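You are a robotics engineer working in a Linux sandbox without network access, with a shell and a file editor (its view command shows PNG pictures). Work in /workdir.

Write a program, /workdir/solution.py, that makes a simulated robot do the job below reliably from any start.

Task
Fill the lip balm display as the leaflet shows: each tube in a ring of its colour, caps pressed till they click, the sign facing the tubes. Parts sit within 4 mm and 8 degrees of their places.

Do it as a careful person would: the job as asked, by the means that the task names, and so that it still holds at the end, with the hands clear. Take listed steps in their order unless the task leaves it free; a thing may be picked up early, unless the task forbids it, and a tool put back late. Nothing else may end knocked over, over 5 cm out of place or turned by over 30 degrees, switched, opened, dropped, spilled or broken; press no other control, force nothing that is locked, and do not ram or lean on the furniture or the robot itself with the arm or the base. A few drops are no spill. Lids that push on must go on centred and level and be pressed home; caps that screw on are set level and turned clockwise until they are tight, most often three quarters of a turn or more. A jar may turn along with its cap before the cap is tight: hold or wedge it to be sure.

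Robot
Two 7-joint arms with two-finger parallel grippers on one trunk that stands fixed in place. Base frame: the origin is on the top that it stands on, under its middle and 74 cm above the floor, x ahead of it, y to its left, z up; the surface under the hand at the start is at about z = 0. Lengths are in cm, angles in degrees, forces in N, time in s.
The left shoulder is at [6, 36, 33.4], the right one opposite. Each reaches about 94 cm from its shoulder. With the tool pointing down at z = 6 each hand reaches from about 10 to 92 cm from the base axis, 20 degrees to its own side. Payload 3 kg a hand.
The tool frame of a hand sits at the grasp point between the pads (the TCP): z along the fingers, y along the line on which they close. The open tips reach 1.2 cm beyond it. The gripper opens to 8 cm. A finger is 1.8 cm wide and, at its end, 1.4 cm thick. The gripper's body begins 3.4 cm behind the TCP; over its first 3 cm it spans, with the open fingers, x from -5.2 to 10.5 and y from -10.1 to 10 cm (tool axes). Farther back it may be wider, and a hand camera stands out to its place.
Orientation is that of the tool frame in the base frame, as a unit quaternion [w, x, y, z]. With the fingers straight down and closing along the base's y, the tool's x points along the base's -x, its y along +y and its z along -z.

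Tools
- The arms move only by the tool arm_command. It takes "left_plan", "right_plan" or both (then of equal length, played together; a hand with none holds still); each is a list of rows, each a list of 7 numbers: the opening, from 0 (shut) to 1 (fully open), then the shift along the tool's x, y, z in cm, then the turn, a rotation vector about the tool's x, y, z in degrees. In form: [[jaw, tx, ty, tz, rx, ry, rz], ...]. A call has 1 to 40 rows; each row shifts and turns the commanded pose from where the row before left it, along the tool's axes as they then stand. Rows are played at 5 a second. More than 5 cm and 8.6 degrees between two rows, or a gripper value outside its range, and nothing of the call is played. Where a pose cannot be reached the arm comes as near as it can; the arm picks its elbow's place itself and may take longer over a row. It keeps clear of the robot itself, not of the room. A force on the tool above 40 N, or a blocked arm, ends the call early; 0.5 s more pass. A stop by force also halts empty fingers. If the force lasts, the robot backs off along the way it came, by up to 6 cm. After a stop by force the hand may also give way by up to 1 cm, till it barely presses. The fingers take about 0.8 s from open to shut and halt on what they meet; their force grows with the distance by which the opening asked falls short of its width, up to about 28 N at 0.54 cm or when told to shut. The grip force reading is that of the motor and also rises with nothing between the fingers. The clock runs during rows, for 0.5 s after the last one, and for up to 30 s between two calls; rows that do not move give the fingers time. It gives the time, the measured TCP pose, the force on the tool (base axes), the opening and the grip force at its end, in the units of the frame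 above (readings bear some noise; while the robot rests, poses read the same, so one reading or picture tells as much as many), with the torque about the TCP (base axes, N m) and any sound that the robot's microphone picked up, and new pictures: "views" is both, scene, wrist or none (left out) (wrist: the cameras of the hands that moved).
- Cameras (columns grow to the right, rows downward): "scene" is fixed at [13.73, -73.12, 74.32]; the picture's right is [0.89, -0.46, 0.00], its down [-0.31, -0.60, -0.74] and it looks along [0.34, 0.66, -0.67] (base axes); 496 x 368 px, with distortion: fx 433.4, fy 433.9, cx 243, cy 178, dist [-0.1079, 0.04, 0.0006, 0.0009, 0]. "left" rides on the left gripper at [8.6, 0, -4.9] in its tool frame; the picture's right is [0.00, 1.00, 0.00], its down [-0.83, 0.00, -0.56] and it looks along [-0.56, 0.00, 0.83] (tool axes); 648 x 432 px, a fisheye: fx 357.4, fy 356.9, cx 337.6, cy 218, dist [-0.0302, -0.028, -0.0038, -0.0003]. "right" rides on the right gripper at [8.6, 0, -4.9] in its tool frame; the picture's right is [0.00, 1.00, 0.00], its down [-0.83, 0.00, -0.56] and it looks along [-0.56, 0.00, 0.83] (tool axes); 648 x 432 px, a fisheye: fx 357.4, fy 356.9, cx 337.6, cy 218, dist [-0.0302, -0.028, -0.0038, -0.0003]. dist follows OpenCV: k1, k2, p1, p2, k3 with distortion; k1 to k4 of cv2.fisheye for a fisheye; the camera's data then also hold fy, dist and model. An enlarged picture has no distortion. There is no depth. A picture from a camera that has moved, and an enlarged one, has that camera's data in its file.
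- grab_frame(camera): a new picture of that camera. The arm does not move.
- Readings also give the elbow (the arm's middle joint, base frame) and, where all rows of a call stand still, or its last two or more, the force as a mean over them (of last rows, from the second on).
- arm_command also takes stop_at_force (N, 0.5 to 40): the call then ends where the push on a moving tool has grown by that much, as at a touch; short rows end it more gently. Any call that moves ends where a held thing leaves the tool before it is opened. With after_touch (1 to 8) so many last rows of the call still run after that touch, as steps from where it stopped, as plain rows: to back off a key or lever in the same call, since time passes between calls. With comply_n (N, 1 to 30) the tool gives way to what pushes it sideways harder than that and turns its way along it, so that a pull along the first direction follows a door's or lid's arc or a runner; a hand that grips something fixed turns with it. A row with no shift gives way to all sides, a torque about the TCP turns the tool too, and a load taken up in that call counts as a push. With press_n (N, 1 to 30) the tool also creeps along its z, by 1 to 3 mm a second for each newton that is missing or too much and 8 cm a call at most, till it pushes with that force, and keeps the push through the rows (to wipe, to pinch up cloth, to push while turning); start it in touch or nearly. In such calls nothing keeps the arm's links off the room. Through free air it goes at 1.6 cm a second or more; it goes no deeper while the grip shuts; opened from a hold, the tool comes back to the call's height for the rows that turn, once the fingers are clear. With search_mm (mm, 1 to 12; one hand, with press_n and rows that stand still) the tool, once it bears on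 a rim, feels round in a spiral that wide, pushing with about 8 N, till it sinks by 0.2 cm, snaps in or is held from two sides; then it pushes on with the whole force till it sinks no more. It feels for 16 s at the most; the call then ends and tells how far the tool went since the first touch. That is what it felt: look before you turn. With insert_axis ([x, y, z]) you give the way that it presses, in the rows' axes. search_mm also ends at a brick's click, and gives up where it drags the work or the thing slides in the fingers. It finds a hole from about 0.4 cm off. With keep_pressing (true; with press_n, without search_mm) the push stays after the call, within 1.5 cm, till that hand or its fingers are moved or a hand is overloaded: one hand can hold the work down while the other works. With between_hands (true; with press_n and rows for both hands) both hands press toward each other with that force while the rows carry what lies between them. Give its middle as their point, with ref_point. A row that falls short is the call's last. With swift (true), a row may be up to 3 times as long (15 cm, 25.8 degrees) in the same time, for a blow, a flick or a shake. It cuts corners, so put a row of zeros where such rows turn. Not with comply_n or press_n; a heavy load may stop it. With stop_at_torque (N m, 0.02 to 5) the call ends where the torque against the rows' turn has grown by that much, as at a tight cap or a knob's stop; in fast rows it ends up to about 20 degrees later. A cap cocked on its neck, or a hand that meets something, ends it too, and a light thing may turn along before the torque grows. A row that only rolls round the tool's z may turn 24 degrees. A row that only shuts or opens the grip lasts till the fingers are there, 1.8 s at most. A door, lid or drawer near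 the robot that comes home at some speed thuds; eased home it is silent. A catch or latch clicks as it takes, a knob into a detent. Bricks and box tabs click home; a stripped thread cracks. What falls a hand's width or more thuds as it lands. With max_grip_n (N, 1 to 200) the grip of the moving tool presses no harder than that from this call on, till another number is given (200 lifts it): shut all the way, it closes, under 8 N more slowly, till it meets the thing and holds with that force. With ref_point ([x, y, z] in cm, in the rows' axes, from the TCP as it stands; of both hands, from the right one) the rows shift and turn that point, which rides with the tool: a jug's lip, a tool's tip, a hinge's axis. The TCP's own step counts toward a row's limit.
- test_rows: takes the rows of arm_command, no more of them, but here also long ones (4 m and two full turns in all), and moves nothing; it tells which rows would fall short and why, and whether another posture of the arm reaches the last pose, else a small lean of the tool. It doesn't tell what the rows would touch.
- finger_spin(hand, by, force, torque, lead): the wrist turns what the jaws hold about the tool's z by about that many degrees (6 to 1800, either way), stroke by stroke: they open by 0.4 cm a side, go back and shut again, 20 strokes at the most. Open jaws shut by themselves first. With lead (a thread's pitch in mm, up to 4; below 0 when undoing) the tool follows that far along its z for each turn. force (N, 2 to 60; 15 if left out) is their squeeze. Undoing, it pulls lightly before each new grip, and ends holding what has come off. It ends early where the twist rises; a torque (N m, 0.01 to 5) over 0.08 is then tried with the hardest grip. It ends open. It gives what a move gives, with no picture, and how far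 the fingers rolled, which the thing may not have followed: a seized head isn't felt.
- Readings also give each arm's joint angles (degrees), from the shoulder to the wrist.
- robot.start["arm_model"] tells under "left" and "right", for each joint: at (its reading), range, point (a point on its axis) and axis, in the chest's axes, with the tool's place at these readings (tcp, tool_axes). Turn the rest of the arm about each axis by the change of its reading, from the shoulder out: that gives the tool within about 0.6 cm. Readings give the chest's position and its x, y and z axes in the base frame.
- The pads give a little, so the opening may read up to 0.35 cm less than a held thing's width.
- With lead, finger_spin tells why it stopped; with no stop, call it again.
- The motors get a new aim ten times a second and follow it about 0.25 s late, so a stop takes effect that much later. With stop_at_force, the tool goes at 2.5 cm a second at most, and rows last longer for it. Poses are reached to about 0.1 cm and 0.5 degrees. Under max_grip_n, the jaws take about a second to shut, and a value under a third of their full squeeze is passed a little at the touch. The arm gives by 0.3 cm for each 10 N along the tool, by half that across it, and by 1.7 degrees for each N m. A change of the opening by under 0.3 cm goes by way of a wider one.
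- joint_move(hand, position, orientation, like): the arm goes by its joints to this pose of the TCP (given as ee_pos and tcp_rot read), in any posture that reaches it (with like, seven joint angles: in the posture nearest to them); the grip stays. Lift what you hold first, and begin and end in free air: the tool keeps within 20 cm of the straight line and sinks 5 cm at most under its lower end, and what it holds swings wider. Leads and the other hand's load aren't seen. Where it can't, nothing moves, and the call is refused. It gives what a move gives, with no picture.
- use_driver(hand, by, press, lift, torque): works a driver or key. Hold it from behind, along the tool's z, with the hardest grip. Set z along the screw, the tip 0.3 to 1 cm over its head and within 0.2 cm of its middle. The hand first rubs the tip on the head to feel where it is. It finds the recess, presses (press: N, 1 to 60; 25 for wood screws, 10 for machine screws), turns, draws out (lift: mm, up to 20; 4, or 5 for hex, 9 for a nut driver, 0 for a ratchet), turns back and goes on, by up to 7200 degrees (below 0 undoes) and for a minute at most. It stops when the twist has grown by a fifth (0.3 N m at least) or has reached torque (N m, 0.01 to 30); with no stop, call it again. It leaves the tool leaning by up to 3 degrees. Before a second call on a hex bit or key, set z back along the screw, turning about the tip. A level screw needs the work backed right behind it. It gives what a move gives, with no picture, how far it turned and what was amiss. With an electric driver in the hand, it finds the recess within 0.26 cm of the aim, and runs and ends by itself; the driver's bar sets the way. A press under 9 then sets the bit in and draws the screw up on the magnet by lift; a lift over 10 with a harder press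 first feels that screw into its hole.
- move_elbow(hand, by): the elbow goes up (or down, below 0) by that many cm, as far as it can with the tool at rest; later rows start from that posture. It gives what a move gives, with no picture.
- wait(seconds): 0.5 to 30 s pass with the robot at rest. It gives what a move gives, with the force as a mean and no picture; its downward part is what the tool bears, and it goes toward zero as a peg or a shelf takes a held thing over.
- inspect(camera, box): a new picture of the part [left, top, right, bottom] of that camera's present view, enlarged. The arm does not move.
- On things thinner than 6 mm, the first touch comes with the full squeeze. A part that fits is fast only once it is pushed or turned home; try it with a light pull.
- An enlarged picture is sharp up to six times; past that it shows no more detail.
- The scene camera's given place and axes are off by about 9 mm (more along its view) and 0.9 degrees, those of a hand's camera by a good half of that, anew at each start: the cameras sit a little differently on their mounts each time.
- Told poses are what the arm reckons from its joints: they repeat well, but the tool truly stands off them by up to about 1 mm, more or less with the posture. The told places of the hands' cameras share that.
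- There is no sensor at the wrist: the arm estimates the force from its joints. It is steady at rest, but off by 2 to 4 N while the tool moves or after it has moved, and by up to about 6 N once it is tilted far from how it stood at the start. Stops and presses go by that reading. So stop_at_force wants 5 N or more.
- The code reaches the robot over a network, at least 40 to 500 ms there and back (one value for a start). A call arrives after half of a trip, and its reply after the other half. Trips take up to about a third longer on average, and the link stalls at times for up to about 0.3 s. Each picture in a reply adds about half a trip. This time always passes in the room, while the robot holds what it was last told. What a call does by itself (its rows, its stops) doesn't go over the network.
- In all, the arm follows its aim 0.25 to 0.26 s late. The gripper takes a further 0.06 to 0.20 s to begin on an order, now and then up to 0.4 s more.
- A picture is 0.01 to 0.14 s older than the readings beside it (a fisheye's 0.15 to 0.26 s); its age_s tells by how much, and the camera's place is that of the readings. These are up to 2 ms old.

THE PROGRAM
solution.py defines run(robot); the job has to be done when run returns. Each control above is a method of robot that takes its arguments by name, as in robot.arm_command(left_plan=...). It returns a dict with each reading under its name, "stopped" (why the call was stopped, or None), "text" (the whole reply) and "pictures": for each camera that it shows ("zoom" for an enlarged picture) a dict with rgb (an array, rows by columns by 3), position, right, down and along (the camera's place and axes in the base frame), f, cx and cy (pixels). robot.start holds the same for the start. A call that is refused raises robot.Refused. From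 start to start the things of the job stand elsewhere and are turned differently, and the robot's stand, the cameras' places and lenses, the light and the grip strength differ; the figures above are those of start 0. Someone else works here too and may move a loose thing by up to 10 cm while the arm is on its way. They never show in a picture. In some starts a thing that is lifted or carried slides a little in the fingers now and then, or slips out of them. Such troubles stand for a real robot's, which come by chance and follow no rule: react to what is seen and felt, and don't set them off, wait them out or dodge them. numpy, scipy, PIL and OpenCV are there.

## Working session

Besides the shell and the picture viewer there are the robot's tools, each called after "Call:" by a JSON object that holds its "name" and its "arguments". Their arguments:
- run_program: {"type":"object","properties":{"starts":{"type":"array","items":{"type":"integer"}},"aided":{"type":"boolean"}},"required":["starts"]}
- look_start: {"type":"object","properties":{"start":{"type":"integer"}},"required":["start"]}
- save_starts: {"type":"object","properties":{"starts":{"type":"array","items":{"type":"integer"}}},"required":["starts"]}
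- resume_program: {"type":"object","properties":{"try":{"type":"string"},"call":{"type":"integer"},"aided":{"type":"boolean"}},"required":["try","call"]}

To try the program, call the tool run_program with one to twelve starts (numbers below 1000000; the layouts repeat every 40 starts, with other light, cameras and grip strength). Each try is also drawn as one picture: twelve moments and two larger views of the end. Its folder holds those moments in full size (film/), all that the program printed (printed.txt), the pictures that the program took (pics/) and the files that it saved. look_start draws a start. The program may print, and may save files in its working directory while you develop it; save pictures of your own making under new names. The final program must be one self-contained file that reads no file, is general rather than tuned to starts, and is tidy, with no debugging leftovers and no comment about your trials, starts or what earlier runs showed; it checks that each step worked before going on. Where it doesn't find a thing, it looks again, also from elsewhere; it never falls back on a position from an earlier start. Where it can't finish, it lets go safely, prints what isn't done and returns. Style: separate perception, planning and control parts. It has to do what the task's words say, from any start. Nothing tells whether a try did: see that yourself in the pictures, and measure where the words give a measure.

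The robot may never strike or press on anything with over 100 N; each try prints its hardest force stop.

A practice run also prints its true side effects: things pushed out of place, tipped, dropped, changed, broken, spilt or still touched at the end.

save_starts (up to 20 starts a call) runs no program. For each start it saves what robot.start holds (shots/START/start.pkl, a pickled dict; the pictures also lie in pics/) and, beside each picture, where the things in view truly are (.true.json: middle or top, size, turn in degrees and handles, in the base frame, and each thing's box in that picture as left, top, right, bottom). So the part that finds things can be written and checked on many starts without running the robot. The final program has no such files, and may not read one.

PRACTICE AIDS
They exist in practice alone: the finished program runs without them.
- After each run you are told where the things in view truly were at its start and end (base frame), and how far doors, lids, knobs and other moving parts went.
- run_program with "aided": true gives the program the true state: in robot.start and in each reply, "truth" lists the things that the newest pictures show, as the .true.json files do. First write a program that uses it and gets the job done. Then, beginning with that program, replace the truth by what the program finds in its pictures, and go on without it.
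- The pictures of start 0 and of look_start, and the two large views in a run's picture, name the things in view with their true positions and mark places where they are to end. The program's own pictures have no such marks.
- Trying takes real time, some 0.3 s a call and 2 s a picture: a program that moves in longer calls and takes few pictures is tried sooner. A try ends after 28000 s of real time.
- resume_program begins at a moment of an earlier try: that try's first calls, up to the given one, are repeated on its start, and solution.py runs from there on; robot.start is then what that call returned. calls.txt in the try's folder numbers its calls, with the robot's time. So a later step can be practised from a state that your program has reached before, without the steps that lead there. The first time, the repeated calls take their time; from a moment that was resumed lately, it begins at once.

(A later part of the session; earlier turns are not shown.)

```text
right t 20.4 err [ 0.002 -0.03  -0.066] [-0.111 -0.093  0.03 ] stop None F [-0.9, -1.3, -1.9] gap 8.01 q [0.3, 1.4, -6.8, 120.3, -3.2, 88.1, -5.6]
right t 23.0 err [ 0.022 -0.02  -0.066] [-0.14  -0.093 -0.081] stop None F [1.3, -2.4, -0.6] gap 8.01 q [-1.8, -28.5, -7.2, 150.4, -7.1, 87.7, -5.0]
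right t 26.1 err [ 0.022 -0.02  -0.046] [-0.111 -0.093  0.03 ] stop None F [0.4, -1.7, -0.4] gap 8.01 q [16.0, -18.4, 14.9, 141.6, 18.7, 83.6, 22.4]
right t 28.7 err [ 0.032 -0.07  -0.026] [-0.111 -0.093  0.03 ] stop None F [0.1, -0.6, -0.8] gap 8.01 q [11.5, 8.1, 11.4, 112.1, 9.7, 87.8, 20.5]
right t 31.9 err [ 0.14  0.09 -0.03] [ 0.115  0.229 -0.229] stop None F [1.2, -0.1, -2.3] gap 8.01 q [-1.9, -30.8, -4.2, 153.8, -2.4, 57.1, -4.0]

start 7: the program ran to its end; ended at 29 s after 13 calls; force stops 0; side effects: none; picture: runs/009_start7/film.png
truly, at the start (base frame, cm): display block middle [34.8, -16.8, 2.3], turned 175.0 degrees; orange lip balm middle [38.0, -51.5, 3.0], turned 10.0 degrees; purple lip balm middle [48.4, -24.2, 3.0], turned 79.0 degrees; purple lip balm middle [49.8, -47.6, 3.0], turned -66.0 degrees; orange lip balm middle [21.2, -34.7, 3.0], turned -38.0 degrees; green lip balm middle [32.5, -47.3, 3.5], turned 73.0 degrees; orange lip balm middle [38.2, -0.3, 3.0], turned 25.0 degrees; green lip balm middle [21.7, -39.1, 3.0], turned -5.0 degrees; lip balm sign middle [43.5, 18.5, 6.5], turned -90.0 degrees; lip balm cap middle [47.1, 0.5, 1.1], turned -150.0 degrees; lip balm cap middle [27.1, 19.5, 1.6], turned -113.0 degrees; lip balm cap middle [23.2, 13.9, 1.1], turned 156.0 degrees; lip balm cap middle [33.2, 11.4, 1.6], turned 46.0 degrees; lip balm cap middle [22.1, 29.5, 1.1], turned -106.0 degrees; lip balm cap middle [37.6, 4.2, 1.1], turned 162.0 degrees; lip balm cap middle [31.5, 30.8, 1.1], turned -103.0 degrees
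truly, at the end (base frame, cm): display block middle [34.8, -16.8, 2.3], turned 175.0 degrees; orange lip balm middle [38.0, -51.5, 3.0], turned 10.0 degrees; purple lip balm middle [48.4, -24.2, 3.0], turned 79.0 degrees; purple lip balm middle [49.8, -47.6, 3.0], turned -66.0 degrees; orange lip balm middle [21.2, -34.7, 3.0], turned -38.0 degrees; green lip balm middle [32.5, -47.3, 3.5], turned 73.0 degrees; orange lip balm middle [38.2, -0.3, 3.0], turned 25.0 degrees; green lip balm middle [21.7, -39.1, 3.0], turned -5.0 degrees; lip balm sign middle [43.5, 18.5, 6.5], turned -90.0 degrees; lip balm cap middle [47.1, 0.5, 1.1], turned -150.0 degrees; lip balm cap middle [27.1, 19.5, 1.6], turned -113.0 degrees; lip balm cap middle [23.2, 13.9, 1.1], turned 156.0 degrees; lip balm cap middle [33.2, 11.4, 1.6], turned 46.0 degrees; lip balm cap middle [22.1, 29.5, 1.1], turned -106.0 degrees; lip balm cap middle [37.6, 4.2, 1.1], turned 162.0 degrees; lip balm cap middle [31.5, 30.8, 1.1], turned -103.0 degrees
left t 1.0 err [0.01 0.02 0.  ] [0. 0. 0.] stop None F [-0.2, -2.0, 2.0] gap 8.0 q [16.4, 20.6, 4.2, 90.9, -1.6, 68.5, 20.9]
right t 2.0 err [-0.06  0.    0.07] [ 0.    -0.115  0.   ] stop None F [0.9, -0.9, 0.7] gap 8.0 q [0.8, -11.9, 3.1, 132.2, 0.7, 59.7, 3.4]
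right t 4.0 err [-0.01  0.01  0.  ] [-0.115 -0.    -0.114] stop None F [0.8, -1.4, 0.1] gap 8.0 q [-1.8, -27.5, -1.0, 146.7, -0.6, 60.9, -2.4]
left t 7.0 err [ 0.002  0.01  -0.016] [ 0.111  0.018 -0.03 ] stop None F [-0.4, -1.5, 2.2] gap 8.0 q [0.1, 1.4, -6.6, 120.2, -3.2, 88.3, -5.6]
left t 9.3 err [ 0.032 -0.02  -0.076] [ 0.111  0.018 -0.03 ] stop None F [0.7, -1.4, 2.0] gap 8.0 q [-1.9, -28.4, -7.0, 150.3, -7.0, 87.8, -5.1]
left t 12.0 err [0.022 0.03  0.024] [ 0.111  0.018 -0.03 ] stop None F [-1.0, -1.8, 0.9] gap 8.0 q [15.8, -18.3, 15.0, 141.5, 18.7, 83.8, 22.3]
left t 14.2 err [-0.018 -0.03  -0.046] [ 0.111  0.018 -0.03 ] stop None F [-1.0, -0.2, 2.5] gap 8.0 q [11.4, 8.2, 11.7, 112.0, 9.7, 87.9, 20.5]
left t 17.1 err [ 0.11 -0.09 -0.03] [-0.115 -0.115 -0.115] stop None F [-2.1, -1.0, 2.8] gap 8.0 q [-2.0, -31.0, -4.1, 154.1, -2.4, 56.8, -4.3]
right t 19.2 err [-0.008  0.03   0.024] [-0.111  0.018  0.03 ] stop None F [-0.5, 0.6, 1.0] gap 8.0 q [-3.5, 1.4, -2.9, 120.1, -3.3, 88.4, -5.5]
right t 22.2 err [-0.028  0.02  -0.016] [-0.221  0.018  0.059] stop None F [-0.7, -0.7, 0.1] gap 8.0 q [-5.1, -28.5, -4.0, 150.4, -6.1, 87.8, -6.3]
right t 24.9 err [-0.018  0.02  -0.056] [-0.111  0.018  0.03 ] stop None F [-0.1, -0.2, 0.0] gap 8.0 q [12.7, -18.5, 18.0, 141.5, 19.4, 84.0, 21.6]
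right t 27.2 err [ 0.012 -0.07   0.004] [-0.111  0.018  0.03 ] stop None F [0.8, 0.5, -0.2] gap 8.0 q [8.3, 8.2, 14.8, 112.1, 9.3, 87.9, 20.7]
right t 29.4 err [-0.09  0.05  0.03] [-0.115  0.    -0.229] stop None F [0.8, 0.2, 0.3] gap 8.0 q [-4.6, -31.3, -1.6, 154.2, -1.1, 57.1, -5.2]

start 9: the program ran to its end; ended at 28 s after 13 calls; force stops 0; side effects: none; picture: runs/009_start9/film.png
truly, at the start (base frame, cm): display block middle [18.6, 3.0, 2.3], turned -119.0 degrees; orange lip balm middle [20.6, -34.5, 3.0], turned 136.0 degrees; purple lip balm middle [37.6, -8.8, 3.0], turned -159.0 degrees; purple lip balm middle [51.1, -2.8, 3.0], turned 39.0 degrees; orange lip balm middle [32.1, -45.3, 3.0], turned -159.0 degrees; green lip balm middle [45.0, -10.7, 3.0], turned 172.0 degrees; orange lip balm middle [51.7, -42.1, 3.0], turned -130.0 degrees; green lip balm middle [32.0, -35.0, 3.5], turned 115.0 degrees; lip balm sign middle [40.3, 27.5, 6.5], turned -90.0 degrees; lip balm cap middle [35.9, 40.3, 1.1], turned 166.0 degrees; lip balm cap middle [55.7, 12.8, 1.1], turned 10.0 degrees; lip balm cap middle [42.1, 4.6, 1.1], turned 49.0 degrees; lip balm cap middle [42.6, 12.8, 1.1], turned 40.0 degrees; lip balm cap middle [45.1, 23.5, 1.1], turned -146.0 degrees; lip balm cap middle [43.8, -6.9, 1.1], turned 64.0 degrees; lip balm cap middle [53.8, 18.7, 1.1], turned 158.0 degrees
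truly, at the end (base frame, cm): display block middle [18.6, 3.0, 2.3], turned -119.0 degrees; orange lip balm middle [20.6, -34.5, 3.0], turned 136.0 degrees; purple lip balm middle [37.6, -8.8, 3.0], turned -159.0 degrees; purple lip balm middle [51.1, -2.8, 3.0], turned 39.0 degrees; orange lip balm middle [32.1, -45.3, 3.0], turned -159.0 degrees; green lip balm middle [45.0, -10.7, 3.0], turned 172.0 degrees; orange lip balm middle [51.7, -42.1, 3.0], turned -130.0 degrees; green lip balm middle [32.0, -35.0, 3.5], turned 115.0 degrees; lip balm sign middle [40.3, 27.5, 6.5], turned -90.0 degrees; lip balm cap middle [35.9, 40.3, 1.1], turned 166.0 degrees; lip balm cap middle [55.7, 12.8, 1.1], turned 10.0 degrees; lip balm cap middle [42.1, 4.6, 1.1], turned 49.0 degrees; lip balm cap middle [42.6, 12.8, 1.1], turned 40.0 degrees; lip balm cap middle [45.1, 23.5, 1.1], turned -146.0 degrees; lip balm cap middle [43.8, -6.9, 1.1], turned 64.0 degrees; lip balm cap middle [53.8, 18.7, 1.1], turned 158.0 degrees
left t 1.0 err [-0.05  0.01  0.02] [0. 0. 0.] stop None F [0.8, 0.4, 0.2] gap 8.01 q [5.5, -15.8, 4.5, 136.2, 1.4, 59.6, 9.1]
right t 2.0 err [-0.03  0.   -0.03] [0. 0. 0.] stop None F [-1.7, 1.3, -0.7] gap 8.01 q [20.8, -1.5, 4.8, 120.7, 0.2, 60.8, 25.5]
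right t 4.1 err [-0.09 -0.08  0.  ] [ 0.229 -0.115  0.115] stop None F [-0.5, 1.2, 0.5] gap 8.01 q [8.0, -28.2, -10.4, 146.8, -5.3, 61.0, 1.3]
left t 6.1 err [0.002 0.    0.014] [ 0.051  0.269 -0.251] stop None F [0.0, -1.2, 0.1] gap 8.01 q [-1.8, 1.5, -4.6, 119.9, -3.3, 88.6, -5.6]
left t 8.4 err [ 0.042  0.02  -0.026] [ 0.081  0.158 -0.14 ] stop None F [2.7, -1.2, 0.1] gap 8.01 q [-3.6, -28.2, -5.4, 150.2, -6.6, 88.0, -5.8]
left t 11.1 err [-0.058  0.02  -0.006] [ 0.081  0.269 -0.14 ] stop None F [0.9, 1.5, -0.1] gap 8.01 q [14.1, -18.4, 16.6, 141.4, 19.1, 84.2, 21.8]
left t 13.4 err [-0.048  0.04   0.004] [ 0.081  0.269 -0.14 ] stop None F [1.1, 0.3, 0.2] gap 8.01 q [9.8, 8.3, 13.3, 111.9, 9.5, 88.2, 20.6]
left t 15.5 err [-0.04 -0.03  0.02] [-0.458  0.     0.115] stop None F [1.4, 0.3, 1.9] gap 8.01 q [-3.3, -31.2, -3.1, 154.1, -1.4, 57.1, -5.1]
right t 17.5 err [-0.088 -0.04  -0.026] [0.14  0.269 0.081] stop None F [-1.5, 0.1, -1.1] gap 8.01 q [7.2, 1.4, -13.8, 120.2, -3.0, 88.4, -5.9]
right t 19.8 err [-0.038 -0.04  -0.026] [0.03  0.269 0.111] stop None F [-0.8, 0.4, -1.4] gap 8.01 q [5.9, -29.1, -14.5, 150.2, -9.5, 88.6, -2.3]
right t 22.5 err [-0.058 -0.06   0.004] [0.14  0.269 0.081] stop None F [-0.1, 0.6, 0.0] gap 8.01 q [23.4, -17.9, 7.7, 141.8, 17.1, 83.2, 23.9]
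right t 24.8 err [-0.008 -0.05  -0.026] [0.03  0.269 0.111] stop None F [-1.4, 1.8, 0.1] gap 8.01 q [18.7, 8.1, 3.9, 111.9, 10.6, 88.2, 19.5]
right t 27.7 err [0.02 0.03 0.  ] [0.115 0.    0.115] stop None F [-0.9, 1.1, -0.9] gap 8.01 q [5.3, -31.6, -11.4, 154.0, -7.0, 57.3, -0.7]

start 10: the program ran to its end; ended at 29 s after 13 calls; force stops 0; side effects: none; picture: runs/009_start10/film.png
truly, at the start (base frame, cm): display block middle [29.2, 11.0, 2.3], turned 5.0 degrees; orange lip balm middle [23.6, -5.4, 3.0], turned -102.0 degrees; purple lip balm middle [30.9, -32.3, 3.0], turned 97.0 degrees; purple lip balm middle [44.4, 9.2, 3.0], turned 158.0 degrees; orange lip balm middle [39.6, -5.3, 3.0], turned -146.0 degrees; green lip balm middle [26.2, -22.4, 3.5], turned -62.0 degrees; orange lip balm middle [39.6, -24.5, 3.5], turned 0.0 degrees; green lip balm middle [22.0, -25.5, 3.5], turned 75.0 degrees; lip balm sign middle [38.5, 38.5, 6.5], turned -90.0 degrees; lip balm cap middle [18.3, 24.6, 1.1], turned 83.0 degrees; lip balm cap middle [38.0, 21.6, 1.1], turned 5.0 degrees; lip balm cap middle [18.0, 36.2, 1.1], turned 80.0 degrees; lip balm cap middle [37.3, 25.1, 1.1], turned -92.0 degrees; lip balm cap middle [46.3, 28.3, 1.1], turned -50.0 degrees; lip balm cap middle [22.4, 54.8, 1.1], turned -41.0 degrees; lip balm cap middle [30.3, 45.0, 1.6], turned 146.0 degrees
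truly, at the end (base frame, cm): display block middle [29.2, 11.0, 2.3], turned 5.0 degrees; orange lip balm middle [23.6, -5.4, 3.0], turned -102.0 degrees; purple lip balm middle [30.9, -32.3, 3.0], turned 97.0 degrees; purple lip balm middle [44.4, 9.2, 3.0], turned 158.0 degrees; orange lip balm middle [39.6, -5.3, 3.0], turned -146.0 degrees; green lip balm middle [26.2, -22.4, 3.5], turned -62.0 degrees; orange lip balm middle [39.6, -24.5, 3.5], turned 0.0 degrees; green lip balm middle [22.0, -25.5, 3.5], turned 75.0 degrees; lip balm sign middle [38.5, 38.5, 6.5], turned -90.0 degrees; lip balm cap middle [18.3, 24.6, 1.1], turned 83.0 degrees; lip balm cap middle [38.0, 21.6, 1.1], turned 5.0 degrees; lip balm cap middle [18.0, 36.2, 1.1], turned 80.0 degrees; lip balm cap middle [37.3, 25.1, 1.1], turned -92.0 degrees; lip balm cap middle [46.3, 28.3, 1.1], turned -50.0 degrees; lip balm cap middle [22.4, 54.8, 1.1], turned -41.0 degrees; lip balm cap middle [30.3, 45.0, 1.6], turned 146.0 degrees
left t 0.9 err [-0.01 -0.03 -0.01] [0. 0. 0.] stop None F [-0.5, -1.6, 0.7] gap 8.0 q [-19.3, -38.8, 1.5, 154.9, 1.0, 63.8, -18.5]
right t 1.8 err [0. 0. 0.] [0. 0. 0.] stop None F [0.3, 0.5, 0.8] gap 8.0 q [31.1, 12.9, 4.8, 99.9, -1.2, 67.3, 36.2]
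right t 4.7 err [-0.11 -0.07 -0.04] [ 0.229 -0.114  0.   ] stop None F [0.1, 0.3, 0.3] gap 8.0 q [13.3, -28.8, -15.3, 146.9, -8.1, 61.2, 3.6]
left t 6.8 err [ 0.012  0.04  -0.046] [-0.03  -0.093 -0.111] stop None F [-2.1, 0.0, 0.8] gap 8.0 q [-16.6, 1.4, 10.2, 120.2, -3.4, 88.2, -5.4]
left t 9.2 err [ 0.012  0.    -0.016] [-0.03  -0.093 -0.111] stop None F [-0.5, -0.1, -0.5] gap 8.0 q [-16.7, -28.6, 6.9, 150.5, -2.4, 87.2, -10.8]
left t 12.0 err [ 0.022 -0.06   0.044] [-0.03  -0.204 -0.111] stop None F [-1.2, -0.9, -0.9] gap 8.0 q [0.0, -20.6, 29.9, 141.2, 22.6, 85.5, 18.1]
left t 14.4 err [ 0.022  0.02  -0.036] [-0.03  -0.204 -0.111] stop None F [-2.2, 0.4, -1.6] gap 8.0 q [-4.0, 8.9, 27.8, 112.2, 7.8, 87.4, 22.1]
left t 16.6 err [-0.04 -0.03  0.01] [-0.458  0.     0.   ] stop None F [0.7, -2.6, 1.3] gap 8.0 q [-16.6, -31.6, 9.9, 154.1, 6.6, 57.4, -11.7]
right t 18.8 err [-0.118  0.04  -0.016] [-0.111 -0.093  0.03 ] stop None F [1.1, 2.5, 0.7] gap 8.0 q [13.2, 1.1, -19.7, 120.5, -3.0, 88.1, -5.7]
right t 21.2 err [-0.128  0.01  -0.026] [-0.221 -0.093  0.059] stop None F [1.3, 2.6, 0.2] gap 8.0 q [9.3, -30.0, -17.6, 150.4, -10.7, 88.7, -0.6]
right t 24.0 err [-0.058  0.01  -0.016] [-0.221 -0.093  0.059] stop None F [1.0, 2.3, 0.3] gap 8.0 q [28.2, -17.9, 3.4, 141.9, 16.0, 82.6, 25.3]
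right t 26.4 err [-0.078 -0.04  -0.006] [-0.111 -0.093  0.03 ] stop None F [1.3, 2.0, 0.5] gap 8.0 q [23.2, 7.8, -0.7, 112.2, 10.9, 88.1, 19.3]
right t 29.3 err [0.05 0.09 0.01] [0.    0.229 0.115] stop None F [0.0, 0.8, 0.6] gap 8.0 q [9.5, -32.0, -15.4, 153.8, -9.5, 57.9, 1.4]

start 11: the program ran to its end; ended at 28 s after 13 calls; force stops 0; side effects: none; picture: runs/009_start11/film.png
truly, at the start (base frame, cm): display block middle [23.0, 10.0, 2.3], turned -68.0 degrees; orange lip balm middle [48.8, -2.6, 3.0], turned -6.0 degrees; purple lip balm middle [50.7, 6.9, 3.0], turned -80.0 degrees; orange lip balm middle [50.6, -32.2, 3.0], turned -119.0 degrees; green lip balm middle [51.5, -14.3, 3.0], turned -115.0 degrees; orange lip balm middle [39.3, 7.9, 3.0], turned -74.0 degrees; lip balm sign middle [41.4, 38.0, 6.5], turned -87.0 degrees; lip balm cap middle [49.4, 39.4, 1.1], turned 60.0 degrees; lip balm cap middle [32.2, 50.9, 1.1], turned -104.0 degrees; lip balm cap middle [52.2, 31.1, 1.1], turned -108.0 degrees; lip balm cap middle [42.0, 13.5, 1.1], turned -105.0 degrees; lip balm cap middle [38.1, 24.1, 1.1], turned -101.0 degrees; lip balm cap middle [37.4, 33.9, 1.6], turned -166.0 degrees; lip balm cap middle [45.9, 14.2, 1.1], turned 136.0 degrees; display leaflet middle [64.0, -10.5, 13.3], turned -90.0 degrees; pink sock middle [61.5, 30.9, 1.6], its own corners (two of the hem, then the upper outer ends) [[68.4, 29.8, 1.0], [57.7, 28.9, 4.9], [65.8, 30.7, 0.2], [65.9, 25.2, 0.9]], the middle of its top edge [61.1, 35.3, 0.1], 40% lying open
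truly, at the end (base frame, cm): display block middle [23.0, 10.0, 2.3], turned -68.0 degrees; orange lip balm middle [48.8, -2.6, 3.0], turned -6.0 degrees; purple lip balm middle [50.7, 6.9, 3.0], turned -80.0 degrees; purple lip balm middle [23.7, -31.0, 3.0], turned 70.0 degrees; orange lip balm middle [50.6, -32.2, 3.0], turned -119.0 degrees; green lip balm middle [51.5, -14.3, 3.0], turned -115.0 degrees; orange lip balm middle [39.3, 7.9, 3.0], turned -74.0 degrees; green lip balm middle [23.6, -27.0, 3.0], turned -79.0 degrees; lip balm sign middle [41.4, 38.0, 6.5], turned -87.0 degrees; lip balm cap middle [49.4, 39.4, 1.1], turned 60.0 degrees; lip balm cap middle [32.2, 50.9, 1.1], turned -104.0 degrees; lip balm cap middle [52.2, 31.1, 1.1], turned -108.0 degrees; lip balm cap middle [42.0, 13.5, 1.1], turned -105.0 degrees; lip balm cap middle [38.1, 24.1, 1.1], turned -101.0 degrees; lip balm cap middle [37.4, 33.9, 1.6], turned -166.0 degrees; lip balm cap middle [45.9, 14.2, 1.1], turned 136.0 degrees
left t 0.8 err [ 0.01 -0.02  0.  ] [0. 0. 0.] stop None F [-0.2, 0.1, -0.1] gap 8.01 q [-3.4, -19.7, -0.3, 135.1, -0.1, 64.6, -3.7]
right t 1.8 err [ 0.01 -0.04 -0.03] [ 0.    -0.115  0.115] stop None F [2.1, 0.5, 0.7] gap 8.01 q [19.9, 5.9, 4.9, 111.5, -0.6, 62.6, 24.9]
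right t 4.1 err [-0.09 -0.03  0.02] [ 0.229 -0.114  0.115] stop None F [1.0, 1.6, -0.2] gap 8.01 q [6.9, -28.2, -9.2, 146.9, -4.8, 60.9, 0.8]
left t 6.2 err [ 0.002  0.    -0.016] [-0.14   0.018 -0.081] stop None F [0.9, -0.7, 0.9] gap 8.01 q [-4.9, 1.4, -1.6, 120.1, -3.1, 88.3, -5.6]
left t 8.6 err [ 0.052 -0.05  -0.066] [-0.14   0.018 -0.081] stop None F [0.7, -0.7, 0.5] gap 8.01 q [-6.3, -28.2, -2.9, 150.3, -5.6, 87.6, -6.8]
left t 11.4 err [ 0.072 -0.03  -0.016] [-0.14   0.018 -0.081] stop None F [0.6, -0.4, -0.6] gap 8.01 q [11.5, -18.7, 19.0, 141.4, 19.8, 84.2, 21.2]
left t 13.9 err [ 0.032  0.08  -0.016] [-0.14   0.018 -0.081] stop None F [1.1, -0.8, 0.3] gap 8.01 q [7.2, 8.3, 15.8, 112.0, 9.3, 87.8, 20.8]
left t 16.1 err [-0.02  0.05 -0.01] [-0.229  0.    -0.115] stop None F [0.1, -0.3, -0.3] gap 8.01 q [-5.4, -31.1, -1.1, 154.2, -0.4, 57.0, -6.2]
right t 18.2 err [-0.018  0.02  -0.056] [-0.03   0.128 -0.111] stop None F [0.4, 0.9, 1.0] gap 8.01 q [5.9, 1.5, -12.4, 120.2, -2.9, 88.4, -5.6]
right t 20.6 err [ 0.002  0.    -0.006] [-0.059  0.128 -0.221] stop None F [-0.2, 2.0, 0.4] gap 8.01 q [4.7, -29.0, -13.4, 150.1, -9.0, 88.5, -2.5]
right t 23.4 err [-0.018  0.01   0.014] [-0.03   0.128 -0.111] stop None F [-1.3, 0.4, 0.2] gap 8.01 q [22.3, -18.0, 8.8, 141.6, 17.4, 83.3, 23.9]
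right t 25.9 err [-0.028  0.    -0.036] [-0.03   0.128 -0.111] stop None F [0.1, 0.1, 1.1] gap 8.01 q [17.6, 8.0, 5.1, 112.0, 10.6, 88.1, 19.9]
right t 28.1 err [-0.03  0.01 -0.03] [ 0.229 -0.229 -0.229] stop None F [0.5, 2.4, -1.0] gap 8.01 q [3.0, -31.7, -9.2, 154.3, -5.5, 56.9, -1.7]

start 13: the program ran to its end; ended at 29 s after 13 calls; force stops 0; side effects: none; picture: runs/009_start13/film.png
truly, at the start (base frame, cm): display block middle [28.8, -4.4, 2.3], turned -1.0 degrees; orange lip balm middle [22.8, -25.5, 3.5], turned 116.0 degrees; purple lip balm middle [29.6, -32.0, 3.5], turned -164.0 degrees; purple lip balm middle [43.3, -6.1, 3.0], turned -51.0 degrees; orange lip balm middle [17.2, -18.3, 3.0], turned 92.0 degrees; green lip balm middle [42.9, -12.0, 3.0], turned 85.0 degrees; orange lip balm middle [23.2, -21.6, 3.5], turned -158.0 degrees; green lip balm middle [13.5, -15.5, 3.0], turned 152.0 degrees; lip balm sign middle [38.5, 35.3, 6.5], turned -86.0 degrees; lip balm cap middle [20.1, 7.6, 1.1], turned 28.0 degrees; lip balm cap middle [34.3, 21.4, 1.1], turned -52.0 degrees; lip balm cap middle [34.2, 42.6, 1.6], turned -172.0 degrees; lip balm cap middle [30.1, 16.6, 1.1], turned 152.0 degrees; lip balm cap middle [16.0, 31.3, 1.1], turned -19.0 degrees; lip balm cap middle [34.9, 34.9, 1.6], turned -127.0 degrees; lip balm cap middle [45.4, 17.0, 1.1], turned 127.0 degrees
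truly, at the end (base frame, cm): display block middle [28.8, -4.4, 2.3], turned -1.0 degrees; orange lip balm middle [22.8, -25.5, 3.5], turned 116.0 degrees; purple lip balm middle [29.6, -32.0, 3.5], turned -164.0 degrees; purple lip balm middle [43.3, -6.1, 3.0], turned -51.0 degrees; orange lip balm middle [17.2, -18.3, 3.0], turned 92.0 degrees; green lip balm middle [42.9, -12.0, 3.0], turned 85.0 degrees; orange lip balm middle [23.2, -21.6, 3.5], turned -158.0 degrees; green lip balm middle [13.5, -15.5, 3.0], turned 152.0 degrees; lip balm sign middle [38.5, 35.3, 6.5], turned -86.0 degrees; lip balm cap middle [20.1, 7.6, 1.1], turned 28.0 degrees; lip balm cap middle [34.3, 21.4, 1.1], turned -52.0 degrees; lip balm cap middle [34.2, 42.6, 1.6], turned -172.0 degrees; lip balm cap middle [30.1, 16.6, 1.1], turned 152.0 degrees; lip balm cap middle [16.0, 31.3, 1.1], turned -19.0 degrees; lip balm cap middle [34.9, 34.9, 1.6], turned -127.0 degrees; lip balm cap middle [45.4, 17.0, 1.1], turned 127.0 degrees
left t 1.1 err [-0.04  0.02 -0.02] [0. 0. 0.] stop None F [-0.8, 0.7, 1.5] gap 8.0 q [12.5, -6.0, 4.5, 125.9, 0.5, 60.1, 16.7]
right t 2.0 err [0. 0. 0.] [0. 0. 0.] stop None F [1.1, 0.9, -0.1] gap 8.0 q [4.6, 1.1, 2.0, 116.7, -0.1, 62.2, 6.7]
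right t 3.8 err [-0.01 -0.04  0.01] [ 0.114 -0.229 -0.   ] stop None F [-1.4, -1.6, 0.2] gap 8.0 q [0.4, -27.7, -3.2, 146.8, -1.6, 60.7, -1.6]
left t 6.3 err [-0.008  0.03   0.014] [0.059 0.128 0.221] stop None F [-2.1, -1.5, 2.8] gap 8.0 q [1.2, 1.5, -7.8, 120.0, -3.0, 88.5, -5.4]
left t 8.8 err [-0.008 -0.01  -0.036] [0.059 0.128 0.221] stop None F [-0.9, -0.3, 3.1] gap 8.0 q [-1.0, -28.5, -8.0, 150.3, -7.2, 88.0, -4.5]
left t 11.7 err [ 0.002  0.04  -0.006] [0.059 0.128 0.221] stop None F [-1.6, -0.4, 3.3] gap 8.0 q [16.7, -18.3, 14.1, 141.6, 18.6, 83.7, 22.7]
left t 14.2 err [ 0.002  0.    -0.046] [0.059 0.128 0.221] stop None F [-2.5, -1.0, 3.4] gap 8.0 q [12.3, 8.2, 10.6, 112.0, 9.9, 87.9, 20.6]
left t 16.6 err [ 0.   -0.01  0.01] [ 0.     0.229 -0.115] stop None F [0.1, -0.8, 1.8] gap 8.0 q [-1.3, -31.1, -4.9, 154.0, -3.1, 57.2, -4.0]
right t 18.8 err [ 0.022 -0.01  -0.056] [-0.14   0.018 -0.081] stop None F [0.9, -0.5, 0.6] gap 8.0 q [-1.1, 1.5, -5.3, 120.1, -3.2, 88.3, -5.5]
right t 21.2 err [ 0.012 -0.02  -0.006] [-0.14   0.018 -0.081] stop None F [1.5, -1.3, -0.3] gap 8.0 q [-3.0, -28.4, -6.0, 150.3, -6.7, 87.9, -5.5]
right t 24.2 err [-0.008  0.01  -0.036] [-0.111  0.018  0.03 ] stop None F [3.6, -1.8, 1.8] gap 8.0 q [14.7, -18.4, 16.1, 141.5, 19.0, 83.9, 22.2]
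right t 26.7 err [-0.008 -0.05  -0.006] [-0.111  0.018  0.03 ] stop None F [1.5, -1.9, -0.2] gap 8.0 q [10.3, 8.1, 12.7, 112.1, 9.5, 87.9, 20.7]
right t 29.0 err [-0.03  0.   -0.01] [0.115 0.    0.   ] stop None F [1.3, -0.1, -0.1] gap 8.0 q [-2.9, -31.2, -3.4, 154.2, -1.9, 57.0, -4.7]

start 14: the program ran to its end; ended at 27 s after 13 calls; force stops 0; side effects: none; picture: runs/009_start14/film.png
truly, at the start (base frame, cm): display block middle [20.3, 4.1, 2.3], turned 72.0 degrees; orange lip balm middle [43.7, -41.3, 3.0], turned -138.0 degrees; purple lip balm middle [37.6, -2.9, 3.0], turned -62.0 degrees; orange lip balm middle [28.1, -12.3, 3.0], turned -9.0 degrees; green lip balm middle [38.1, -46.6, 3.0], turned 30.0 degrees; orange lip balm middle [20.6, -25.3, 3.0], turned -45.0 degrees; green lip balm middle [37.3, -20.2, 3.5], turned -51.0 degrees; lip balm sign middle [43.5, 28.5, 6.5], turned -90.0 degrees; lip balm cap middle [54.9, 9.4, 1.1], turned 146.0 degrees; lip balm cap middle [54.0, 24.1, 1.1], turned -136.0 degrees; lip balm cap middle [35.3, 4.9, 1.1], turned -35.0 degrees; lip balm cap middle [20.7, 25.4, 1.1], turned 9.0 degrees; lip balm cap middle [22.4, 20.2, 1.1], turned 72.0 degrees; lip balm cap middle [52.1, 16.4, 1.1], turned 54.0 degrees; lip balm cap middle [40.8, 16.3, 1.1], turned 165.0 degrees; display leaflet middle [63.9, -16.2, 13.3], turned -91.0 degrees
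truly, at the end (base frame, cm): display block middle [20.3, 4.1, 2.3], turned 72.0 degrees; orange lip balm middle [43.7, -41.3, 3.0], turned -138.0 degrees; purple lip balm middle [16.5, -11.5, 3.0], turned -127.0 degrees; purple lip balm middle [37.6, -2.9, 3.0], turned -62.0 degrees; orange lip balm middle [28.1, -12.3, 3.0], turned -9.0 degrees; green lip balm middle [38.1, -46.6, 3.0], turned 30.0 degrees; orange lip balm middle [20.6, -25.3, 3.0], turned -45.0 degrees; green lip balm middle [37.3, -20.2, 3.5], turned -51.0 degrees; lip balm sign middle [43.5, 28.5, 6.5], turned -90.0 degrees; lip balm cap middle [54.9, 9.4, 1.1], turned 146.0 degrees; lip balm cap middle [54.0, 24.1, 1.1], turned -136.0 degrees; lip balm cap middle [35.3, 4.9, 1.1], turned -35.0 degrees; lip balm cap middle [20.7, 25.4, 1.1], turned 9.0 degrees; lip balm cap middle [22.4, 20.2, 1.1], turned 72.0 degrees; lip balm cap middle [52.1, 16.4, 1.1], turned 54.0 degrees; lip balm cap middle [40.8, 16.3, 1.1], turned 165.0 degrees
left t 0.8 err [0. 0. 0.] [0. 0. 0.] stop None F [0.1, 0.2, 0.3] gap 8.0 q [0.9, -15.6, 0.4, 134.7, 0.1, 60.9, 1.1]
right t 1.6 err [-0.02 -0.03  0.03] [ 0.    -0.115  0.   ] stop None F [0.4, 0.2, 0.8] gap 8.0 q [18.0, 1.5, 5.0, 117.0, -0.2, 61.5, 23.0]
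right t 3.6 err [-0.1  -0.02 -0.01] [ 0.229 -0.115  0.   ] stop None F [0.0, 1.3, -1.3] gap 8.0 q [6.2, -28.1, -8.7, 146.9, -4.5, 60.8, 0.7]
left t 5.6 err [-0.008 -0.04   0.034] [-0.03  -0.204 -0.111] stop None F [1.1, 1.0, 0.6] gap 8.0 q [-2.6, 1.2, -3.8, 120.3, -3.1, 88.2, -5.6]
left t 7.8 err [ 0.052 -0.06  -0.026] [-0.14  -0.204 -0.081] stop None F [1.1, 0.8, 0.7] gap 8.0 q [-4.3, -28.4, -4.7, 150.4, -6.2, 87.6, -6.1]
left t 10.5 err [ 0.032 -0.03   0.024] [-0.14  -0.204 -0.081] stop None F [0.0, 0.4, 0.4] gap 8.0 q [13.4, -18.6, 17.3, 141.5, 19.3, 83.8, 21.7]
left t 12.7 err [-0.008 -0.06   0.024] [-0.14  -0.204 -0.081] stop None F [0.8, 0.1, -0.4] gap 8.0 q [9.1, 8.1, 14.0, 112.1, 9.5, 87.7, 20.7]
left t 15.5 err [ 0.03 -0.06 -0.03] [ 0.115 -0.229  0.   ] stop None F [0.1, -1.0, 0.8] gap 8.0 q [-4.0, -31.2, -2.2, 154.3, -1.4, 56.7, -5.1]
right t 17.5 err [-0.058  0.    -0.046] [ 0.17  -0.093  0.192] stop None F [-1.1, 1.6, -1.7] gap 8.0 q [5.3, 1.2, -11.8, 120.4, -3.0, 88.1, -5.9]
right t 19.7 err [ 0.012  0.    -0.086] [ 0.17  -0.204  0.192] stop None F [0.1, 1.6, -2.4] gap 8.0 q [2.5, -28.9, -11.3, 150.4, -8.4, 88.0, -3.7]
right t 22.4 err [-0.008 -0.05   0.014] [ 0.17  -0.204  0.192] stop None F [-0.8, -1.0, 0.4] gap 8.0 q [21.5, -18.2, 9.6, 141.8, 17.5, 83.1, 23.3]
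right t 24.7 err [-0.038 -0.08  -0.046] [ 0.17  -0.204  0.192] stop None F [-0.1, 0.9, -0.4] gap 8.0 q [16.8, 7.8, 5.9, 112.3, 10.3, 87.8, 19.6]
right t 26.7 err [-0.06 -0.03 -0.02] [ 0.229 -0.229  0.   ] stop None F [-0.4, -0.2, -2.8] gap 8.0 q [2.3, -31.7, -8.6, 154.3, -5.1, 57.0, -2.2]
```

```bash
cd /workdir/runs; ls
```

```text
003_start4
004_start0
005_start0
006_start0
007_start0
008_start0
009_start0
009_start1
009_start10
009_start11
009_start13
009_start14
009_start2
009_start3
009_start4
009_start5
009_start7
009_start9
```

```bash
cd /workdir; ls; ls dev runs | head -80; cat dev/base.py; cat dev/cam.py; cat dev/e7.py
```

```text
dev
pics
runs
shots
solution.py
start0
dev:
ba.py
base.py
cal_c.npy
cal_cz.npy
cam.py
e1.py
e2.py
e3.py
e4.py
e5.py
e6.py
e7.py
lay0.png
lay1.png
m0.png
m1.png
meas.py
meas2.py
plot.py
stat.py
truth.py
v.png
v2.png

runs:
003_start4
004_start0
005_start0
006_start0
007_start0
008_start0
009_start0
009_start1
009_start10
009_start11
009_start13
009_start14
009_start2
009_start3
009_start4
009_start5
009_start7
009_start9
import numpy as np, cv2, pickle, os, time
from scipy.spatial.transform import Rotation as Rot, Slerp
np.set_printoptions(precision=3, suppress=True, linewidth=200)
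def q2R(q): return Rot.from_quat([q[1],q[2],q[3],q[0]]).as_matrix()
def R2q(R):
    q=Rot.from_matrix(R).as_quat(); return [q[3],q[0],q[1],q[2]]
DOWN=np.diag([-1.,1,-1])
def Rz(d): return Rot.from_euler('z',d,degrees=True).as_matrix()
def Ry(d): return Rot.from_euler('y',d,degrees=True).as_matrix()
def Rx(d): return Rot.from_euler('x',d,degrees=True).as_matrix()
def ori(yaw,pitch=0): return Rz(yaw)@Ry(pitch)@DOWN
class Bot:
    def __init__(s,robot):
        s.r=robot; s.last=robot.start; s.jaw={'left':1.,'right':1.}; s.n=0
        s.cmd={h:s.meas(h) for h in ('left','right')}
    def meas(s,h): return np.array(s.last[h+'_ee_pos'],float),q2R(s.last[h+'_tcp_rot'])
    def rows(s,h,p,R,jaw=None,step=4.,turn=8.,frm=None):
        p0,R0=frm or s.cmd[h]; p=np.array(p,float)
        rv=Rot.from_matrix(R0.T@R).as_rotvec()
        n=max(1,int(np.ceil(max(np.linalg.norm(p-p0)/step,np.degrees(np.linalg.norm(rv))/turn))))
        out=[];Rc=R0
        j=s.jaw[h] if jaw is None else jaw
        for i in range(n):
            out.append([j,*(Rc.T@(p-p0)/n),*np.degrees(rv/n)]); Rc=Rc@Rot.from_rotvec(rv/n).as_matrix()
        return [[float(x) for x in r] for r in out]
    def go(s,h,p,R=None,jaw=None,step=4.,turn=8.,hold=0,views='none',**kw):
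        if R is None: R=s.cmd[h][1]
        rows=s.rows(h,p,R,jaw,step,turn)
        if jaw is not None: s.jaw[h]=jaw
        rows+=[[s.jaw[h],0,0,0,0,0,0]]*hold
        while rows:
            s.last=s.r.arm_command(**{h+'_plan':rows[:40]},views=views if len(rows)<=40 else 'none',**kw); rows=rows[40:]
        s.cmd[h]=(np.array(p,float),R)
        pm,Rm=s.meas(h)
        print(h,'t',s.last['t'],'err',pm-s.cmd[h][0],np.degrees(Rot.from_matrix(Rm@R.T).as_rotvec()),'stop',s.last['stopped'],'F',s.last[h+'_ft_force'],'gap',s.last[h+'_finger_gap'],'q',s.last[h+'_joint angles'])
        if s.last['stopped']: s.cmd[h]=s.meas(h)
        return s.last
    def save(s,name,rep):
        pickle.dump(rep,open(name+'.pkl','wb'))
import numpy as np, cv2, pickle
from scipy.spatial.transform import Rotation as Rot
from scipy.optimize import least_squares
from scipy.ndimage import map_coordinates
np.set_printoptions(precision=3, suppress=True, linewidth=200)
class Cam:
    def __init__(s,p,corr=None):
        s.p=p; s.rgb=p['rgb']; s.pos0=np.array(p['position'],float)
        U,_,V=np.linalg.svd(np.array([p['right'],p['down'],p['along']]).T); s.R0=U@V
        s.fx=p['f']; s.fy=p.get('fy',p['f']); s.cx=p['cx']; s.cy=p['cy']; s.fish=p.get('model')=='fisheye'; s.k=p.get('dist')
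        s.set(np.zeros(6) if corr is None else corr)
    def set(s,c):
        s.pos=s.pos0+s.R0@c[:3]; s.R=s.R0@Rot.from_rotvec(np.radians(c[3:6])).as_matrix()
    def proj(s,P):
        q=(np.asarray(P)-s.pos)@s.R
        if s.fish:
            r=np.hypot(q[...,0],q[...,1])+1e-12; t=np.arctan2(r,q[...,2]); t2=t*t;k=s.k
            d=t*(1+t2*(k[0]+t2*(k[1]+t2*(k[2]+t2*k[3]))))/r
        else: d=1/q[...,2]
        return np.stack([s.fx*q[...,0]*d+s.cx,s.fy*q[...,1]*d+s.cy],-1)
    def ray(s,uv):
        uv=np.asarray(uv,float); x=(uv[...,0]-s.cx)/s.fx; y=(uv[...,1]-s.cy)/s.fy
        if s.fish:
            d=np.hypot(x,y)+1e-12; t=d.copy();k=s.k
            for _ in range(20): t2=t*t; t=d/(1+t2*(k[0]+t2*(k[1]+t2*(k[2]+t2*k[3]))))
            q=np.stack([np.sin(t)*x/d,np.sin(t)*y/d,np.cos(t)],-1)
        else:
            q=np.stack([x,y,np.ones_like(x)],-1); q/=np.linalg.norm(q,axis=-1,keepdims=True)
        return q@s.R.T
    def hit(s,uv,z):
        r=s.ray(uv); return s.pos+r*((z-s.pos[2])/r[...,2])[...,None]
    def samp(s,P,img=None):
        uv=s.proj(P).astype(np.float32); img=s.rgb if img is None else img
        sh=uv.shape[:-1]
        if uv.ndim!=3: uv=uv.reshape(1,-1,2)
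        o=cv2.remap(img.astype(np.float32),uv[...,0],uv[...,1],cv2.INTER_LINEAR)
        return o.reshape(sh+o.shape[2:])
def load(f):
    r=pickle.load(open(f,'rb')); return r
def pic(f):
    return list(load(f)['pictures'].values())[0]
def run(robot):
    b=Bot(robot)
    for h in ('left','right'):
        p=b.cmd[h][0]; b.go(h,[p[0],p[1],max(p[2],33)])
    b.go('right',[45,-38,33])
    k=0
    for h,s in (('left',1),('right',-1)):
        for x,y in [(44,42),(27,42),(27,14),(44,14)]:
            R=ori(0,30); c=np.array([x,s*y,38.]); p=c-R@np.array([8.6,0,-4.9])
            r=b.go(h,p,R,hold=3,views='wrist'); b.save(f's{k}',r); k+=1
        b.go(h,[42,s*40,30],ori(0))
    b.save('start',robot.start)
```

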